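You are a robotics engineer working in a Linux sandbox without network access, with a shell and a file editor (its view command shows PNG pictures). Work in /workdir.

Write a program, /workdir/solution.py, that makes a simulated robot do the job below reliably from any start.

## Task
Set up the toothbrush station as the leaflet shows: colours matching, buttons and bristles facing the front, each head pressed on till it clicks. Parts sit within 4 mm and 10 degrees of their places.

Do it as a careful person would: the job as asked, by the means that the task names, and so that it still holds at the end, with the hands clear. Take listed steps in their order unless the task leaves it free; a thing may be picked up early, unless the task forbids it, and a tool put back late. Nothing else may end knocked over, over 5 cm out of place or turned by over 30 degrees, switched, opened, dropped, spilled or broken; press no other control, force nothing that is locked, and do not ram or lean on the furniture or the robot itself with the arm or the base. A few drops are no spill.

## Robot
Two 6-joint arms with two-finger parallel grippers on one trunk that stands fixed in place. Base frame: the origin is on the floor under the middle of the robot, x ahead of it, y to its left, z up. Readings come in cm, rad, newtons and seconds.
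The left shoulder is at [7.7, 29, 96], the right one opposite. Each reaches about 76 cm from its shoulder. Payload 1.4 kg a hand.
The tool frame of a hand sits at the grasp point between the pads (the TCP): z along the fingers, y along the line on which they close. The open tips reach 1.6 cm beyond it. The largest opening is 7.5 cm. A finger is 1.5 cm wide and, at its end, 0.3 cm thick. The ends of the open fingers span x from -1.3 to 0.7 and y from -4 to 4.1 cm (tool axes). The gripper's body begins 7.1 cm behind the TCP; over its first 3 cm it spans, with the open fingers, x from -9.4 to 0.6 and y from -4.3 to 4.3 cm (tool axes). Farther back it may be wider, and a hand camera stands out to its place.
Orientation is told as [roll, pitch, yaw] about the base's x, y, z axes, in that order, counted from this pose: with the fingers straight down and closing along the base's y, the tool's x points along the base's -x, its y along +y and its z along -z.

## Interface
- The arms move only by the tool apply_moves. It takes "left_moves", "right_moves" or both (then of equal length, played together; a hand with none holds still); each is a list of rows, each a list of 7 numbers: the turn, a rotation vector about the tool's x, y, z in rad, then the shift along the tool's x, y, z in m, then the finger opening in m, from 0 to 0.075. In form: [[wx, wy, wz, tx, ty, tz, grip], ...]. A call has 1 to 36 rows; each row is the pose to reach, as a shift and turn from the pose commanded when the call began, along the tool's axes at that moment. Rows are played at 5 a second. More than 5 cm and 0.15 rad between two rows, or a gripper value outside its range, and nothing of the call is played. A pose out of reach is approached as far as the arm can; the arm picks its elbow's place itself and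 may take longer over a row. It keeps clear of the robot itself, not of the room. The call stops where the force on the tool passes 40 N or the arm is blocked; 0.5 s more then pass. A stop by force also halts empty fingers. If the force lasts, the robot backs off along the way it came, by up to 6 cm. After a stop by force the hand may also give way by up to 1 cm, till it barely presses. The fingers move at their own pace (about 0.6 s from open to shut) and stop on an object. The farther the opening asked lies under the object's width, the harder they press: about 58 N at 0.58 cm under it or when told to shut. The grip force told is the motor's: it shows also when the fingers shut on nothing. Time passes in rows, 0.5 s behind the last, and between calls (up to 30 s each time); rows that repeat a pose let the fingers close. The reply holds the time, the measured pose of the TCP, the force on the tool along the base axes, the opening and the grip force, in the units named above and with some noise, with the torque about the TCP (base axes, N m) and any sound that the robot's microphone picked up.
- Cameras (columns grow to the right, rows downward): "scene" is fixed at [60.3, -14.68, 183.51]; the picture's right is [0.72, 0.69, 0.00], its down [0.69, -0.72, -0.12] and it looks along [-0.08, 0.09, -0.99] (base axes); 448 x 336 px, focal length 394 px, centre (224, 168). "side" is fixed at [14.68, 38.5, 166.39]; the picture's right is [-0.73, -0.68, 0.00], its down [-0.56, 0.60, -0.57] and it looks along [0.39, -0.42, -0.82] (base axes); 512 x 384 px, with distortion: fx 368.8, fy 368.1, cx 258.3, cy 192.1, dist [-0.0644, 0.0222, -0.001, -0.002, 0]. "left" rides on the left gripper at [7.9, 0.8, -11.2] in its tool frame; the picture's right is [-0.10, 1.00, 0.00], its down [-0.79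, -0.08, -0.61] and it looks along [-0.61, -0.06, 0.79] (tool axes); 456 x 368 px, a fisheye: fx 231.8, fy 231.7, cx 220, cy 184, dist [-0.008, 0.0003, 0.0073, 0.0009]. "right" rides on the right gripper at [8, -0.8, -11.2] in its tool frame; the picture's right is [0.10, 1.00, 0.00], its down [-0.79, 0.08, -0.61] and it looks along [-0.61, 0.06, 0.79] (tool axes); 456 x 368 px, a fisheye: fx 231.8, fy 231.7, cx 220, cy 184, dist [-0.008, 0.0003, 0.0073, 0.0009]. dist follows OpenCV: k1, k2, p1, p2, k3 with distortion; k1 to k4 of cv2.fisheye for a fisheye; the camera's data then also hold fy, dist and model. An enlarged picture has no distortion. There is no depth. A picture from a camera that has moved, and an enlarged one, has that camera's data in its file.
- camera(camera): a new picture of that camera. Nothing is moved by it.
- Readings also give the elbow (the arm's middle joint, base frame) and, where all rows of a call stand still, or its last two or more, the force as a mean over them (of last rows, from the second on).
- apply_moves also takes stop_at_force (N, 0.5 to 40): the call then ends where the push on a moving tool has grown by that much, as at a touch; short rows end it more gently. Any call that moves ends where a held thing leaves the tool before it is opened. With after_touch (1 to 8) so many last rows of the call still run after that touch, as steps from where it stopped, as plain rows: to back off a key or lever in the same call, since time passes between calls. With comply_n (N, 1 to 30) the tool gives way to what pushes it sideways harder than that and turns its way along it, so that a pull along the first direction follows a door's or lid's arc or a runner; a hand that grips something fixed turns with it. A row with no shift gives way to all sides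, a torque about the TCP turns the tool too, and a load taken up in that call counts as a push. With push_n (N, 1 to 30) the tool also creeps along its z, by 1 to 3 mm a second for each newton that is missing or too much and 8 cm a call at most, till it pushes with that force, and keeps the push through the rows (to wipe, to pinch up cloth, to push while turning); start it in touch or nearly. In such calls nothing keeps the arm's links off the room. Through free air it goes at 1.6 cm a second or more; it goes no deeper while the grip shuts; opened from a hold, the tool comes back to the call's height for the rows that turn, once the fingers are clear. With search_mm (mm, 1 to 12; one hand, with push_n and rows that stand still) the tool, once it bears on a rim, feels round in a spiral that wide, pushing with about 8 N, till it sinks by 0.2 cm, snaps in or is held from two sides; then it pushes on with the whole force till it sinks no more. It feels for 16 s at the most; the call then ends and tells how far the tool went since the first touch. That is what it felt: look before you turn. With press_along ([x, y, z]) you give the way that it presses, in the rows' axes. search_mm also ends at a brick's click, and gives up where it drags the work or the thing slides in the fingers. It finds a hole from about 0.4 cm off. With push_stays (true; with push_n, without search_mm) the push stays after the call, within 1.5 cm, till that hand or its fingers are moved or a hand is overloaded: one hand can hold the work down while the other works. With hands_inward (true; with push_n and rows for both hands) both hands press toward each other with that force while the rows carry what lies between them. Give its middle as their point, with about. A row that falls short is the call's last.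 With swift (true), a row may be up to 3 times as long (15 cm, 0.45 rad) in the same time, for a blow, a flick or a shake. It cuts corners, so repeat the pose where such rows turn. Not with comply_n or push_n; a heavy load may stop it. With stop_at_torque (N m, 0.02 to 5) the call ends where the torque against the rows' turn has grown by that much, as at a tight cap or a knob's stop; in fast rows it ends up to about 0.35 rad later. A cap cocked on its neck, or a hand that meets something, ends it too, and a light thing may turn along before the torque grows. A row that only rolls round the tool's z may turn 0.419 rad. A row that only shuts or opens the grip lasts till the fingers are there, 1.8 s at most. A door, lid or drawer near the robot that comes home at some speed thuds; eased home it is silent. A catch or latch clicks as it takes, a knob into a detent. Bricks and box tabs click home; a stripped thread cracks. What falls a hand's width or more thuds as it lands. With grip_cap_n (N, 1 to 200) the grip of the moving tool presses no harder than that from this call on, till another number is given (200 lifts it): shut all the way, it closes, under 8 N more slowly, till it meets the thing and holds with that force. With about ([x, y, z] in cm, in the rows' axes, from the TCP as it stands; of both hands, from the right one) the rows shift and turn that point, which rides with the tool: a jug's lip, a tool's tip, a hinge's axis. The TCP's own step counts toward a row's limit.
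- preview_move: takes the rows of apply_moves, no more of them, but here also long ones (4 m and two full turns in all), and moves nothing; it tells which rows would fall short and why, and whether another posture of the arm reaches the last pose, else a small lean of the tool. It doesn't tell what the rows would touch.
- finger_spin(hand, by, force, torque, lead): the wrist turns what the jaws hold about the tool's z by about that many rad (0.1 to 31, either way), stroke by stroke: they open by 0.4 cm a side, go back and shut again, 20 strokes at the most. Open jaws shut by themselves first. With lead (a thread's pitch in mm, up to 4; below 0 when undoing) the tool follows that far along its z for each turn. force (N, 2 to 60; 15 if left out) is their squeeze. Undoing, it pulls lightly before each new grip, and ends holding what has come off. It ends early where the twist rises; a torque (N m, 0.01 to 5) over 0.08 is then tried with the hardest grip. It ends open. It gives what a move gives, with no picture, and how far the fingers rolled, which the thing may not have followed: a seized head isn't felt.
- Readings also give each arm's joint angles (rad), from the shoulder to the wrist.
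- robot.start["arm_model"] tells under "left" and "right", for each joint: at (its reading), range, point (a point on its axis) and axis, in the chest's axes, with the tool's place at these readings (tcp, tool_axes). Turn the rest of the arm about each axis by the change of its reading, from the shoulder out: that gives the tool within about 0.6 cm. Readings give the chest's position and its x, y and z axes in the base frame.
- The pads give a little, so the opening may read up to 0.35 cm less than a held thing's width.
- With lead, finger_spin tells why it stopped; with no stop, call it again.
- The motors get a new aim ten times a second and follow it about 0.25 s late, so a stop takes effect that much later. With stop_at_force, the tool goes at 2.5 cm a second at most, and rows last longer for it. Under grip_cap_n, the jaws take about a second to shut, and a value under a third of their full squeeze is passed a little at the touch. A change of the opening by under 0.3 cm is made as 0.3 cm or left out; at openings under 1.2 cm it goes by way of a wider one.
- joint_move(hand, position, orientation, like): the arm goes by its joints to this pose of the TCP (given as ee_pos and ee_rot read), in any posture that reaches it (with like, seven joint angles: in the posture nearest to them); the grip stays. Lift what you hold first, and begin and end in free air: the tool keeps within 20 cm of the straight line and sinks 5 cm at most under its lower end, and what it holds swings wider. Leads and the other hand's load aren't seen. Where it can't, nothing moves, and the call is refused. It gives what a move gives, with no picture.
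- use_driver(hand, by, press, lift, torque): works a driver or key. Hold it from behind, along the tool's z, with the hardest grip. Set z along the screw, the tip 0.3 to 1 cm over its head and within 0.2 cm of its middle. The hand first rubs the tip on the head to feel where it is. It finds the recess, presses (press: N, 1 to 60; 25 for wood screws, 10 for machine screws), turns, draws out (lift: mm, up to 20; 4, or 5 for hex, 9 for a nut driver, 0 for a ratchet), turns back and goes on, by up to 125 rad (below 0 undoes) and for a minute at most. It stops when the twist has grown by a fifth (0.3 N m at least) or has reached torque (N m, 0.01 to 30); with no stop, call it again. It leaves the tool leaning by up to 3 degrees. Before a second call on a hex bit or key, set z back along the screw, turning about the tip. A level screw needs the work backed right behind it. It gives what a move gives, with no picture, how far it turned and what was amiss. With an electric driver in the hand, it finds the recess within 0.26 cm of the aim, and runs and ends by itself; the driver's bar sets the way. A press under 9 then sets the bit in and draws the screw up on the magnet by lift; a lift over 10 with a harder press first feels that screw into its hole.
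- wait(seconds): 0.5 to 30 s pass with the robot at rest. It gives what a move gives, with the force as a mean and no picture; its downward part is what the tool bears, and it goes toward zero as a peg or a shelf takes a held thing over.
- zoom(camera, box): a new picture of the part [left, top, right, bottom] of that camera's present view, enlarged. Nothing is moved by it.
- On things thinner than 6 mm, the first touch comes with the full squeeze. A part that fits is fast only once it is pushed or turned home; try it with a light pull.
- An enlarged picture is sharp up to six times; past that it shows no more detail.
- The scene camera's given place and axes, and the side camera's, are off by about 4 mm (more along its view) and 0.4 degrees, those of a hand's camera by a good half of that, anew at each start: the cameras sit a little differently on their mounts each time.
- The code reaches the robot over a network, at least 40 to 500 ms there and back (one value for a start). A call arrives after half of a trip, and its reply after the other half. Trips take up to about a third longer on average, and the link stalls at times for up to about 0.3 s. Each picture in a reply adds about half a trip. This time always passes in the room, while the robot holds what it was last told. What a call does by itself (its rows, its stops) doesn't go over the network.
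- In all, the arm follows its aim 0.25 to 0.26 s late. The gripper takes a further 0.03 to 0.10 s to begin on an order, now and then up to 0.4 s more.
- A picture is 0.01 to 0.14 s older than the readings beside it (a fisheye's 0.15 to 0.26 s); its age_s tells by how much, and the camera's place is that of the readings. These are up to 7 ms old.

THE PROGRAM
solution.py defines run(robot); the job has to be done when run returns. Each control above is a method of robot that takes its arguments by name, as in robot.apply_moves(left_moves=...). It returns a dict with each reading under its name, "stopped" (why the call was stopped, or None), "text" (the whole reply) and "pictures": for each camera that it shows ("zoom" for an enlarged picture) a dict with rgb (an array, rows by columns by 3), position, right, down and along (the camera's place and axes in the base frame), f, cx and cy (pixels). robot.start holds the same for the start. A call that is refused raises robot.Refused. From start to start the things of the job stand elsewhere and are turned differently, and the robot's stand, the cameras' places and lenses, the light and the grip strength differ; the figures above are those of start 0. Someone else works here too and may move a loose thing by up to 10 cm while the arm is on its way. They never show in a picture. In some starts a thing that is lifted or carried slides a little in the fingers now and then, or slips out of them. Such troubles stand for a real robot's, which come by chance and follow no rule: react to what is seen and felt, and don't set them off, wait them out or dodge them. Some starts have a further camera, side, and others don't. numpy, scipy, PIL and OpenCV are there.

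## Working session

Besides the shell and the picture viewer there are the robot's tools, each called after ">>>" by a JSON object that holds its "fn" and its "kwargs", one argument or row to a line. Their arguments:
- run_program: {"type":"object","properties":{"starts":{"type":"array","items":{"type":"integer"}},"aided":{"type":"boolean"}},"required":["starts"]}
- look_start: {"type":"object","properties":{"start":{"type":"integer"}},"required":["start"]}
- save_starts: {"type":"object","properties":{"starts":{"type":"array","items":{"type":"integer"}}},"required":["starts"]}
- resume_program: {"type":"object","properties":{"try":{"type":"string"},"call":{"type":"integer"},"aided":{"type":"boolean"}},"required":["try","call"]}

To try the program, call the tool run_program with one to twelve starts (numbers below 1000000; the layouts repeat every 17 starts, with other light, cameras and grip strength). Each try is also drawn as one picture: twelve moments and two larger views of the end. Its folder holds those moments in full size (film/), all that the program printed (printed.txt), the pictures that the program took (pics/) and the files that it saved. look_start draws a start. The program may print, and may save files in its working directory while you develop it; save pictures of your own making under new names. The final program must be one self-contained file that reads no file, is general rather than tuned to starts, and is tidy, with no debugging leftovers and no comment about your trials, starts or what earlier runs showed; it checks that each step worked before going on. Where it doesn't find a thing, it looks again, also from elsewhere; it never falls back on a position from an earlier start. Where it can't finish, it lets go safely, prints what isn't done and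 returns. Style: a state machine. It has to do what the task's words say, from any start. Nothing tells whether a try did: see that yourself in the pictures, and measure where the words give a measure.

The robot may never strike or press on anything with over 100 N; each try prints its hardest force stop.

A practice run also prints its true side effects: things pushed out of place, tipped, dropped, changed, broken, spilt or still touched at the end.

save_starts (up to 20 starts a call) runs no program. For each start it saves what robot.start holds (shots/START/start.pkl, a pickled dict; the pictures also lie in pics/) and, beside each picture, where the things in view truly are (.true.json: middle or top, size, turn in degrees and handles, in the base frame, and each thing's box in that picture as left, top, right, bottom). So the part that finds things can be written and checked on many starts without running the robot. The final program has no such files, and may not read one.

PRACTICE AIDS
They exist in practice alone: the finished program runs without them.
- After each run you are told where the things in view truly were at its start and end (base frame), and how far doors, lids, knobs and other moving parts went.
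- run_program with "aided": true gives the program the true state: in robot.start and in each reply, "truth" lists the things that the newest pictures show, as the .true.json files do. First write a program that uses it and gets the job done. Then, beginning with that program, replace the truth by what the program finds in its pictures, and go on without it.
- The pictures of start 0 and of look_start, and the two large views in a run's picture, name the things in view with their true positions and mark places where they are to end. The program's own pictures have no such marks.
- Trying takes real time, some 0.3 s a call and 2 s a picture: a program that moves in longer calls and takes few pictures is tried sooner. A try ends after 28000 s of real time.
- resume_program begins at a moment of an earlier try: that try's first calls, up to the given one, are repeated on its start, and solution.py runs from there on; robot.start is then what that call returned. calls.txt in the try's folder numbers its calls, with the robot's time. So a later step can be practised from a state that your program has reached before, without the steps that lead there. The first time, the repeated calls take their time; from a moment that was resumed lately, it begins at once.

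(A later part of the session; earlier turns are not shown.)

```bash
cd /workdir && ls && wc -l src/*.py
```

```text
a1.py
a1b.py
a2.py
a3.py
a4.py
a5.py
a6.py
a7.py
a8.py
build.py
c1.py
c2.py
c3.py
dev.py
e_cal.py
e_zoom.py
ed.py
f1.py
g1.py
g2.py
g3.py
g4.py
k1.py
k2.py
k3.py
kin.py
lib.py
mkexp.py
mont.py
offline.py
pics
r1.py
rect.py
replay.py
runs
seq.py
shots
solution.py
src
start0
t1.py
tmp
v0.py
x1.py
x2.py
x3.py
x4.py
x5.py
xlib.py
   170 src/p1_math.py
   290 src/p2_shapes.py
   149 src/p3_picture.py
   206 src/p4_arm.py
   303 src/p5_world.py
   280 src/p6_plan.py
   147 src/p7_rig.py
   266 src/p8_scout.py
   150 src/p9_skills.py
   330 src/pa_task.py
  2291 total
```

```bash
cd /workdir && cat src/p1*.py src/p2*.py src/p3*.py
```

```text
import enum
import functools
import itertools

import cv2
import numpy as np
from scipy import ndimage
from scipy.spatial.transform import Rotation

EX, EY, EZ = np.eye(3)
FINGERS_DOWN = np.diag([-1.0, 1.0, -1.0])
SKEWS = np.cross(np.eye(3), np.eye(3)[:, None]).reshape(3, 9)


# ------------------------------------------------------------------ geometry
# Lengths are in cm. Vectors, rotations and poses may come singly or in arrays.

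def dot(a, b):
    return (a * b).sum(-1)


def norm(v):
    return np.sqrt(dot(v, v))


def unit(v):
    v = np.asarray(v, float)
    return v / np.maximum(norm(v), 1e-12)[..., None]


def cross(a, b):
    return a[..., [1, 2, 0]] * b[..., [2, 0, 1]] - a[..., [2, 0, 1]] * b[..., [1, 2, 0]]


def along(amount, direction):
    return np.asarray(amount, float)[..., None] * direction


def square_to(v, axis):
    return v - along(dot(v, axis), axis)


def ramp(x, low, high):
    return np.clip((x - low) / (high - low), 0, 1)


def wrapped(degrees):
    return (degrees + 180) % 360 - 180


def heading(v):
    return np.degrees(np.arctan2(v[..., 1], v[..., 0]))


def angle_between(a, b):
    return np.degrees(np.arccos(np.clip(dot(unit(a), unit(b)), -1, 1)))


def angle_about(axis, a, b):
    """The angle (rad) of the turn about an axis that lines a up with b."""
    return np.arctan2(dot(cross(a, b), axis), dot(square_to(a, axis), b))


def skew(v):
    return (v @ SKEWS).reshape(v.shape[:-1] + (3, 3))


def turn(w):
    """The rotation matrix of a rotation vector."""
    angle, k = np.maximum(norm(w), 1e-9)[..., None, None], skew(w)
    return np.eye(3) + np.sin(angle) / angle * k + 2 * (np.sin(angle / 2) / angle) ** 2 * k @ k


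def turn_of(R):
    """The rotation vector of a rotation matrix."""
    return Rotation.from_matrix(R).as_rotvec()


def turned(R, v):
    return (R @ v[..., None])[..., 0]


def yawed(degrees):
    return turn(along(np.radians(degrees), EZ))


def swing(a, b):
    """The least rotation that takes direction a to direction b."""
    axis = cross(a, b + 1e-9 * np.array([0.8, 0.5, 0.3]))
    return turn(along(np.radians(angle_between(a, b)), unit(axis)))


def aim(pitch, yaw=0.0):
    """A tool orientation: fingers down, tipped forward by pitch, then turned by yaw."""
    return yawed(yaw) @ turn(along(np.radians(pitch), -EY)) @ FINGERS_DOWN


def combinations(*lists):
    return [a.ravel() for a in np.meshgrid(*lists, indexing="ij")]


def star(centre, radius):
    return centre + radius * np.vstack([np.eye(3), -np.eye(3)])


class Pose:
    """A rigid placement: position p and axes R."""

    def __init__(self, p=(0, 0, 0), R=np.eye(3)):
        self.p, self.R = np.array(p, float), R
        if self.p.shape[:-1] != R.shape[:-2]:
            self.p, self.R = self.p + 0 * R[..., 0], R + 0 * self.p[..., None]

    def __matmul__(self, other):
        return Pose(self.p + turned(self.R, other.p), self.R @ other.R)

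    def __getitem__(self, index):
        return Pose(self.p[index], self.R[index])

    @property
    def axis(self):
        return self.R[..., 2]

    def inverse(self):
        back = np.swapaxes(self.R, -1, -2)
        return Pose(-turned(back, self.p), back)

    def out(self, points):
        """Points given in this pose's axes, in outer axes (for an array of poses: for each)."""
        moved = np.asarray(points, float) @ np.swapaxes(self.R, -1, -2)
        return moved + (self.p[..., None, :] if moved.ndim > self.p.ndim > 1 else self.p)

    def into(self, points):
        return (np.asarray(points, float) - self.p) @ self.R

    def shifted(self, d):
        return Pose(self.p + d, self.R)

    def nudged(self, twist):
        return Pose(self.p + twist[..., :3], turn(twist[..., 3:]) @ self.R)

    def to(self, other):
        """The shift and the turn, in outer axes, that lead to another pose."""
        return np.concatenate([other.p - self.p, turn_of(other.R @ self.inverse().R)], -1)

    @staticmethod
    def join(poses):
        return Pose(np.concatenate([x.p.reshape(-1, 3) for x in poses]),
                    np.concatenate([x.R.reshape(-1, 3, 3) for x in poses]))


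def lever(origin, point, axes=np.eye(3)):
    """Maps a twist about origin, given along axes, to the twist about point."""
    found = np.zeros((6, 6))
    found[:3, :3] = found[3:, 3:] = axes
    found[:3, 3:] = -skew(point - origin) @ axes
    return found


def between(corners, step):
    """Postures on the straight lines through corners, at most step (rad) apart."""
    legs = [np.linspace(a, b, int(abs(b - a).max() / step) + 2)[1:] for a, b in zip(corners, corners[1:])]
    return np.vstack([corners[0]] + legs)


def line(a, b, step):
    """Poses from just after a up to b, at most step (cm) apart."""
    twist = a.to(b)
    count = int(max(norm(twist[:3]), 20 * norm(twist[3:])) / step) + 1
    return a.nudged(along(np.arange(1, count + 1) / count, twist))

# -------------------------------------------------------------------- shapes

class Edges:
    """Points on edges: place, tangent, outward direction and the colour inside."""

    def __init__(self, place, tangent, outward, colour):
        self.place = np.reshape(place, (-1, 3))
        self.tangent = np.broadcast_to(tangent, self.place.shape)
        self.outward = np.broadcast_to(outward, self.place.shape)
        self.colour = np.broadcast_to(np.asarray(colour, "U8"), len(self.place))

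    def __getitem__(self, keep):
        return Edges(self.place[keep], self.tangent[keep], self.outward[keep], self.colour[keep])

    def __len__(self):
        return len(self.place)

    def placed(self, pose):
        return Edges(pose.out(self.place), self.tangent @ pose.R.T, self.outward @ pose.R.T,
                     self.colour)

    @staticmethod
    def join(parts):
        parts = list(parts) or [Edges(np.zeros((0, 3)), EX, EY, "")]
        return Edges(*(np.concatenate([getattr(e, key) for e in parts])
                       for key in ("place", "tangent", "outward", "colour")))


def spaced(length, step, least=1):
    n = max(least, int(round(length / step)))
    return (np.arange(n) + 0.5) / n


def straight_edge(a, b, outward, colour, step):
    a, b = np.array(a, float), np.array(b, float)
    return Edges(a + spaced(norm(b - a), step)[:, None] * (b - a), unit(b - a), outward, colour)


def round_about(radius, step):
    a = 2 * np.pi * spaced(2 * np.pi * radius, step, 10)
    return np.c_[np.cos(a), np.sin(a), 0 * a], np.c_[-np.sin(a), np.cos(a), 0 * a]


def from_above(points, eye):
    return unit(eye - points)[:, 2] > 0.13


class Lathe:
    """A body of revolution about its z axis. Rows are (z, radius, colour up to the next row).
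    plain(points, eye) tells where its outline can be relied on."""

    def __init__(self, rows, pose=None, solid=True, plain=None):
        self.z, self.r = np.array([row[:2] for row in rows], float).T
        self.colours = [row[2] for row in rows[:-1]]
        self.pose, self.solid, self.plain = pose or Pose(), solid, plain
        self.normals = unit(np.c_[np.diff(self.z), -np.diff(self.r)])
        self.centre = self.pose.out((self.z[0] + self.z[-1]) / 2 * EZ)
        self.size = np.hypot(np.ptp(self.z) / 2, self.r.max())
        self.corners = self.pose.out(np.transpose(combinations(
            *[(-self.r.max(), self.r.max())] * 2, self.z[[0, -1]])))

    def radius_at(self, z):
        return np.interp(z, self.z + 1e-6 * np.arange(len(self.z)), self.r, left=0, right=0)

    def edges(self, eye, step):
        eye = self.pose.into(eye)
        found = Edges.join(self.flanks(eye, step) + self.rims(eye, step))
        return (found[self.plain(found.place, eye)] if self.plain else found).placed(self.pose)

    def flanks(self, eye, step):
        found = []
        for i, colour in enumerate(self.colours):
            across, up = self.normals[i]
            if colour is None or self.z[i + 1] - self.z[i] < 0.25:
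                continue
            cos = (self.r[i] - up / across * (eye[2] - self.z[i])) / max(norm(eye[:2]), 1e-6)
            for side in (-1, 1) if abs(cos) < 0.98 else ():
                a = np.arctan2(eye[1], eye[0]) + side * np.arccos(cos)
                e = np.array([np.cos(a), np.sin(a), 0])
                ends = [self.r[k] * e + self.z[k] * EZ for k in (i, i + 1)]
                found.append(straight_edge(*ends, across * e + up * EZ, colour, step))
        return found

    def rims(self, eye, step):
        found = []
        for i in range(1, len(self.z) - 1):
            e, tangent = round_about(self.r[i], step)
            place = self.r[i] * e + self.z[i] * EZ
            (a0, u0), (a1, u1) = self.normals[i - 1], self.normals[i]
            below, above = a0 * e + u0 * EZ, a1 * e + u1 * EZ
            sees = [((eye - place) * n).sum(1) > 0 for n in (below, above)]
            if a0 * u1 - u0 * a1 > 0:
                for k, colour in enumerate(self.colours[i - 1:i + 1]):
                    if colour:
                        found.append(Edges(place, tangent, below + above, colour)
                                     [sees[k] & ~sees[1 - k]])
        return found

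    def hides(self, points, eye, margin):
        """Which points have this body between them and the eye."""
        start = self.pose.into(points)
        way = unit(self.pose.into(eye) - start)
        flat = np.maximum((way[:, :2] ** 2).sum(1), 1e-9)
        nearest = -(start[:, :2] * way[:, :2]).sum(1) / flat
        miss = norm(start[:, :2] + nearest[:, None] * way[:, :2])
        half = np.sqrt(np.maximum((self.r.max() + margin) ** 2 - miss ** 2, 0) / flat)
        rise = np.where(abs(way[:, 2]) < 1e-6, 1e-6, way[:, 2])
        ends = np.sort((self.z[[0, -1]] - start[:, 2:]) / rise[:, None], axis=1)
        first = np.maximum(np.maximum(nearest - half, ends[:, 0]), 0.05)
        last = np.minimum(np.minimum(nearest + half, ends[:, 1]), norm(eye - points))
        t = first[:, None] + (last - first)[:, None] * np.linspace(0.02, 0.98, 9)
        at = start[:, None] + t[..., None] * way[:, None]
        return (last > first) & (norm(at[..., :2]) < self.radius_at(at[..., 2]) + margin).any(1)

    def skin(self):
        z = np.linspace(self.z[0] + 0.01, self.z[-1] - 0.01, int(np.ptp(self.z) / 1.5) + 2)
        around = round_about(0, 1)[0]
        return self.pose.out(along(self.radius_at(z)[:, None], around) + along(z[:, None], EZ)).reshape(-1, 3)

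    def probes(self, colour):
        """Points within its stretches of this colour, and points just outside it."""
        around = round_about(0, 1)[0][::2]
        inner, outer = [], [(self.z[0] - 0.7) * EZ, (self.z[-1] + 0.7) * EZ] * 2
        for low, high, own in zip(self.z, self.z[1:], self.colours):
            for z in low + spaced(high - low, 1.2) * (high - low) if own == colour and high - low > 0.4 else ():
                around = around @ yawed(36)
                inner += list(0.7 * self.radius_at(z) * around + z * EZ)
                outer += list((self.radius_at(z) + 0.8) * around + z * EZ)
        return self.pose.out(inner), self.pose.out(outer)

    def distance(self, points):
        at = self.pose.into(points)
        z = np.clip(at[..., 2], self.z[0], self.z[-1])
        inner = np.clip(z, self.z[0] + 0.15, self.z[-1] - 0.15)
        radial = norm(at[..., :2]) - self.radius_at(inner)
        beyond = np.maximum(self.z[0] - at[..., 2], at[..., 2] - self.z[-1])
        return (np.hypot(np.maximum(radial, 0), np.maximum(beyond, 0))
                + np.minimum(np.maximum(radial, beyond), 0))


class Block:
    """A box between two corners. It shows its top's edges, or else its outline."""

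    def __init__(self, low, high, colour=None, outline=False):
        self.low, self.high = np.array(low, float), np.array(high, float)
        self.colour, self.outline, self.solid = colour, outline, True
        self.centre, self.size = (self.low + self.high) / 2, norm(self.high - self.low) / 2
        self.corners = np.transpose(combinations(*zip(low, high)))

    def edges(self, eye, step):
        found = []
        for axis in (0, 1) if self.colour else ():
            for side, corner in ((-1, self.low), (1, self.high)):
                a, b = self.low.copy(), self.high.copy()
                a[axis] = b[axis] = corner[axis]
                faces_eye = side * (eye[axis] - corner[axis]) > 0
                a[2] = b[2] = self.low[2] if self.outline and faces_eye else self.high[2]
                found.append(straight_edge(a, b, side * np.eye(3)[axis], self.colour,
                                           step * (3 if self.outline else 1.5)))
        found = Edges.join(found)
        return found[from_above(found.place, eye)]

    def skin(self):
        return self.corners

    def hides(self, points, eye, margin):
        way = eye - points
        way = np.where(abs(way) < 1e-9, 1e-9, way)
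        margin = min(margin, -0.05)
        a, b = (self.low - margin - points) / way, (self.high + margin - points) / way
        first, last = np.minimum(a, b).max(1), np.maximum(a, b).min(1)
        return np.minimum(last, 1) > np.maximum(first, 0)

    def distance(self, points):
        d = np.maximum(self.low - points, points - self.high)
        return norm(np.maximum(d, 0)) + np.minimum(d.max(-1), 0)


class Print:
    """Edges on a surface, given by make(eye, step), which are seen from the side that it faces."""

    solid = False

    def __init__(self, make, facing):
        self.make, self.facing = make, facing

    def edges(self, eye, step):
        found = self.make(eye, step)
        return found[unit(eye - found.place) @ self.facing > 0.35]


def disc_edge(pose, radius, colour, step, inward=False):
    e, tangent = round_about(radius, step)
    return Edges(radius * e, tangent, -e if inward else e, colour).placed(pose)


# The kit's dimensions. A part's origin is the middle of its foot, its z axis points up when
# it stands in its place, and its button or its bristles face its -x. The station's origin is
# the middle of its top, and its front faces its -x.
COLOURS = ("teal", "pink", "yellow")
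SOCKETS = [np.array([0.6, y, 0.0]) for y in (10.4, 5.2, 0.0)]
WELLS = {"timer": np.array([0.6, -4.6, 0.0]), "beaker": np.array([0.6, -10.05, 0.0])}
WELL_DEPTH = 2.0
STATION_HEIGHT, BOARD_HEIGHT, BOARD_HALF = 3.0, 1.2, (10, 39)
SHOULDER, COLLAR_TOP, SHAFT_TIP = 13.5, 14.3, 16.3
LENGTH = {"handle": SHAFT_TIP, "ring": 0.8, "head": 7.34, "timer": 8.6, "beaker": 8.8}
WIDTH = {"handle": 2.6, "ring": 2.09, "head": 1.44, "timer": 2.2, "beaker": 5.6}
FACED = ("handle", "head")
FRONT = swing(EZ, -EX)


def handle_shape(c):
    def panel(eye, step):
        ends = [straight_edge([-1.29, -0.65, z], [-1.29, 0.65, z], inward, c, step)
                for z, inward in ((4.22, EZ), (10.04, -EZ))]
        sides = [straight_edge([x, y, 4.22], [x, y, 10.04], -np.sign(y) * EY, c, step)
                 for y in (-0.65, 0.65) for x in [-1.13 if y * (eye[1] - y) > 0 else -1.32]
                 if np.sign(y) * eye[1] > 0.5 * eye[0]]
        button = disc_edge(Pose([-1.34, 0, 8.82], FRONT), 0.46, "white", step / 2, inward=True)
        return Edges.join(ends + sides + [button])

    def off_panel(points, _):
        return (points[:, 0] > -0.8) | (abs(points[:, 2] - 7.13) > 3.1)
    return [Lathe([(0, 0, c), (0, 1.17, c), (0.13, 1.3, c), (10.6, 1.3, c), (13.4, 1.06, c),
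                   (SHOULDER, 0.96, c), (SHOULDER, 0.6, "pale"), (14.2, 0.6, "pale"),
                   (COLLAR_TOP, 0.5, "pale"), (COLLAR_TOP, 0.195, "any"), (SHAFT_TIP, 0.195, "any"),
                   (SHAFT_TIP, 0, None)], plain=off_panel),
            Print(panel, -EX), Block([-1.45, -0.3, 8.4], [-1.2, 0.3, 9.3])]


def ring_shape(c):
    return [Lathe([(0, 0, c), (0, 0.92, c), (0.12, 1.045, c), (0.68, 1.045, c), (0.8, 0.92, c), (0.8, 0, None)])]


def head_shape(c):
    def tuft(_, step):
        return disc_edge(Pose([-1.1, 0, 6.68], FRONT), 0.4, "tuft", step / 2)
    return [Lathe([(0, 0, c), (0, 0.67, c), (0.05, 0.72, c), (2.2, 0.72, c), (5.0, 0.345, c),
                   (6.3, 0.345, None), (6.3, 0, None)]),
            Lathe([(-0.32, 0, c), (-0.32, 0.51, c), (-0.17, 0.66, c), (0.27, 0.66, None), (0.27, 0.6, c),
                   (1.13, 0.6, None), (1.13, 0, None)], Pose([0, 0, 6.68], FRONT)),
            Print(tuft, -EX)]


def timer_shape(c):
    return [Lathe([(0, 0, c), (0, 1.0, c), (0.1, 1.1, c), (1.2, 1.1, c), (1.2, 1.0, None),
                   (7.4, 1.0, c), (7.4, 1.1, c), (8.5, 1.1, c), (8.6, 1.0, c), (8.6, 0, None)])]


def beaker_shape(c):
    def mouth(_, step):
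        return disc_edge(Pose([0, 0, 8.76]), 2.56, "any", step, inward=True)
    return [Lathe([(0, 0, c), (0, 2.5, c), (0.1, 2.6, c), (8.72, 2.8, c), (8.8, 2.72, c), (8.8, 0, None)]),
            Print(mouth, EZ)]


def station_shape(colours):
    liners = [Lathe([(0, 0, c), (0, 1.8, c), (0.1, 1.8, c), (0.1, 0, None)], Pose(at), False, from_above)
              for at, c in zip(SOCKETS, colours)]
    return [Block([-4.4, -14, -STATION_HEIGHT], [4.4, 14, 0], "white")] + liners


def board_shape():
    cradles = [Block([x - 0.45, y - 2.2, 0], [x + 0.45, y + 2.2, 2.0])
               for x in (-6.05, 0.3) for y in (21.2, 27.4, 33.6)]
    pegs = [Lathe([(0, 0, None), (0, r, None), (height, r, None), (height, 0, None)], Pose([x, y, 0]))
            for x in (-6, 0, 6) for y, r, height in ((-18.5, 0.8, 0.9), (-25, 0.22, 1.8))]
    return [Block([-10, -39, -BOARD_HEIGHT], [10, 39, 0], "board", outline=True)] + cradles + pegs


def leaflet_shape():
    """The leaflet leans back. Its origin is the middle of its lower edge, and it faces its z."""
    return [Block([0, -21.5, -8], [29.7, 21.5, 0.3])]


def fingers_shape(opening):
    """The outline of the fingers' ends as the hand's own camera sees them, in the tool's axes."""
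    corners = np.array([(0.6, 0.68, -1), (0.52, 0.28, 1.6), (0.52, 0, 1.6), (-0.65, 0, 1.6), (-2.67, 0, -1)])
    corners, outward = corners + opening / 2 * EY, (EY, EZ, -EY, -EY)

    def outline(_, step):
        return Edges.join(straight_edge(a * mirror, b * mirror, out * mirror, "dark", step)
                          for a, b, out in zip(corners, corners[1:], outward) for mirror in ((1, 1, 1), (1, -1, 1)))
    return [Print(outline, -EZ)]


PART_SHAPES = {"handle": handle_shape, "ring": ring_shape, "head": head_shape,
               "timer": timer_shape, "beaker": beaker_shape}
LEAFLET_LEAN = turn(np.radians(-63) * EY)

# ------------------------------------------------------------------ pictures

# hue (degrees), its leeway, and the saturation from which the colour counts at all and fully
HUES = {"teal": (177, 18, 0.17, 0.34), "pink": (343, 16, 0.14, 0.27), "yellow": (47, 10, 0.26, 0.42),
        "purple": (272, 20, 0.20, 0.35), "blue": (208, 13, 0.14, 0.25),
        "tuft": (205, 20, 0.12, 0.30), "wood": (33, 8, 0.18, 0.32)}


def white_balance(rgb):
    """The gains that turn the brightest pale parts of a picture grey."""
    pixels = cv2.blur(np.float32(rgb), (5, 5)).reshape(-1, 3)
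    pixels = pixels[(pixels.min(1) > 0.7 * pixels.max(1)) & (pixels.max(1) < 250)]
    if len(pixels) < 500:
        return np.ones(3)
    white = pixels[np.argsort(-pixels.min(1))[:max(len(pixels) // 25, 200)]].mean(0)
    return white.mean() / white


def camera_pose(data):
    axes = np.array([data["right"], data["down"], data["along"]]).T
    return Pose(data["position"], Rotation.from_matrix(axes).as_matrix())


class Picture:
    """An undistorted picture, with a map of how well each pixel matches each colour."""

    def __init__(self, data, gains=1.0):
        self.f, self.centre = data["f"], np.array([data["cx"], data["cy"]]) - 0.5
        self.eye = camera_pose(data)
        self.rgb = cv2.GaussianBlur(np.float32(data["rgb"] / 255 * gains), (0, 0), 0.7)
        self.light = cv2.GaussianBlur(np.float32(data["rgb"] / 255 * gains) ** 2.2, (0, 0), 0.7)
        self.size = np.array(self.rgb.shape[1::-1])
        self.hue, self.saturation, self.value = cv2.split(cv2.cvtColor(self.rgb, cv2.COLOR_RGB2HSV))
        self.maps = {}
        self.grain = np.median(norm(self.rgb[::4, 1:] - self.rgb[::4, :-1]))

    def edge_distances(self):
        """For each of eight directions: how far each pixel is from an edge that faces that way."""
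        smooth = cv2.GaussianBlur(self.rgb, (0, 0), 1.0)
        slopes = np.stack([cv2.Sobel(smooth, cv2.CV_32F, k, 1 - k) for k in (1, 0)], -1)
        dx, dy = np.take_along_axis(slopes, dot(slopes, slopes).argmax(2)[..., None, None], 2)[:, :, 0].T
        least = 1000 * max(0.025, 6 * self.grain)
        edges = cv2.Canny(np.int16(1000 * dx.T), np.int16(1000 * dy.T), least, 1.6 * least, L2gradient=True)
        facing = np.degrees(2 * np.arctan2(dy.T, dx.T))
        return np.stack([cv2.distanceTransform(np.uint8((edges == 0) | (abs(wrapped(facing - 45 * k)) > 42)),
                                               cv2.DIST_L2, 3) for k in range(8)])

    def edge_distance(self, pixels, normals):
        facing = np.round(heading(normals) / 22.5).astype(int) % 8
        x, y = np.moveaxis(np.int32(np.clip(pixels + 0.5, 0, self.size - 1)), -1, 0)
        return self.edge_distances[facing, y, x]

    def match(self, colour):
        if colour not in self.maps:
            if colour in HUES:
                hue, leeway, low, high = HUES[colour]
                found = (ramp(abs(wrapped(self.hue - hue)), 1.6 * leeway, leeway)
                         * ramp(self.saturation, low, high) * ramp(self.value, 0.05, 0.12))
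                if colour in ("yellow", "wood"):
                    yellowish = ramp(self.hue + 22 * self.saturation, 47, 52)
                    found *= yellowish if colour == "yellow" else 1 - yellowish
            elif colour == "board":
                found = 1 - self.match("wood")
            elif colour == "dark":
                found = ramp(-np.log10(self.value + 0.01), 0.1, 1.1)
            elif colour == "white":
                found = ramp(self.saturation, 0.3, 0.18) * ramp(self.value, 0.2, 1.0) * 1.6
            elif colour == "pale":
                found = 0.8 * ramp(self.saturation * ramp(self.value, 0.1, 0.25), 0.36, 0.18)
            elif colour == "cream":
                warmth = (self.rgb[..., 0] - self.rgb[..., 1]) / (self.value + 0.02)
                found = ramp(self.saturation, 0.26, 0.16) * ramp(warmth, -0.05, -0.02) * ramp(self.value, 0.15, 0.25)
            else:
                found = np.ones_like(self.value)
            self.maps[colour] = np.float32(found)
        return self.maps[colour]

    def project(self, points):
        at = self.eye.into(points)
        return self.f * at[..., :2] / np.maximum(at[..., 2:], 0.5) + self.centre

    def quick_pixels(self, points):
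        """As project, for a large float32 array of rows by columns by 3."""
        at = cv2.transform(points, np.c_[self.eye.R.T, -self.eye.p @ self.eye.R])
        return at[..., :2] * (np.float32(self.f) / np.maximum(at[..., 2:], np.float32(0.5))) + np.float32(self.centre)

    def rays(self, pixels):
        flat = (np.asarray(pixels, float) - self.centre) / self.f
        return unit(np.concatenate([flat, np.ones_like(flat[..., :1])], -1) @ self.eye.R.T)

    def on_level(self, pixels, z):
        way = self.rays(pixels)
        return self.eye.p + way * (z - self.eye.p[2]) / np.minimum(way[..., 2:], -1e-3)

    def shows(self, points, border=4):
        at = self.project(points)
        return ((at > border) & (at < self.size - 1 - border)).all(-1) & (
            self.eye.into(points)[..., 2] > 1)

    @staticmethod
    def sample(image, pixels):
        at = np.float32(pixels)
        return cv2.remap(image, at[..., 0], at[..., 1], cv2.INTER_LINEAR,
                         borderMode=cv2.BORDER_REPLICATE)

    def across(self, edges):
        """For each edge point: its pixel, the unit step outward across the edge in the picture,
        and how many pixels it moves that way for a cm along each axis."""
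        at = self.project(edges.place)
        along = unit(self.project(edges.place + 0.01 * edges.tangent) - at)
        normal = np.c_[-along[:, 1], along[:, 0]]
        rate = np.stack([((self.project(edges.place + 0.01 * e) - at) * normal).sum(1) / 0.01
                         for e in np.eye(3)], 1)
        side = np.where((rate * edges.outward).sum(1) < 0, -1, 1)[:, None]
        return at, normal * side, rate * side

    def find_edges(self, edges, reach):
        """For each edge point: how far outward (px) the edge truly lies, how sharp it is and how
        well its colours fit (both 0 to 1), whether it is too dark or too like its
        background to show, and its rate."""
        at, normal, rate = self.across(edges)
        steps = np.arange(-reach - 5, reach + 3.01, 0.5)
        line = at[:, None] + steps[:, None] * normal[:, None]
        aside = normal[:, None, ::-1] * (1, -1)
        light = sum(self.sample(self.light, line[:, 4:] + k * aside) for k in (-1.2, 0, 1.2)) / 3
        rgb = light ** (1 / 2.2)
        match = np.zeros(line.shape[:2])
        for colour in set(edges.colour):
            match[edges.colour == colour] = self.sample(self.match(colour), line[edges.colour == colour])
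        contrast = norm(rgb[:, 7:-5] - rgb[:, 5:-7])
        inside, outside = np.maximum(match[:, 6:-10], 0.7 * match[:, :-16]), match[:, 14:-2]
        fits = ramp(inside - outside, 0, 0.4)
        plain = np.isin(edges.colour, ("pale", "any"))
        fits[plain] = np.maximum(fits[plain], 0.6 * ramp(inside[plain], 0, 0.2))
        steps = steps[10:-6]
        peak = np.zeros(contrast.shape, bool)
        peak[:, 1:-1] = (contrast[:, 1:-1] >= contrast[:, :-2]) & (contrast[:, 1:-1] > contrast[:, 2:])
        score = np.sqrt(contrast) * (0.15 + fits) * peak * (1 - 0.4 * (steps / reach) ** 2)
        i, j = np.arange(len(at)), np.clip(score.argmax(1), 1, len(steps) - 2)
        near = light[i[:, None], j[:, None] + np.arange(2, 11)]
        share = (near * (rgb[i, j + 9] - rgb[i, j + 3])[:, None]).sum(2)
        slope = np.maximum(np.diff(share, axis=1), 1e-9) ** 2
        offset = steps[j] + slope @ np.arange(-1.75, 1.8, 0.5) / slope.sum(1)
        sharp = ramp(contrast[i, j] / max(self.grain, 0.003), 1.5, 4.5) * peak[i, j]
        blended = (match[:, np.abs(np.arange(match.shape[1]) - 2 * reach - 10) <= 5].min(1) > 0.6) & ~plain
        blended |= rgb.max((1, 2)) < 0.17
        return offset, sharp, ramp(fits[i, j], 0.05, 0.35), blended, rate
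```

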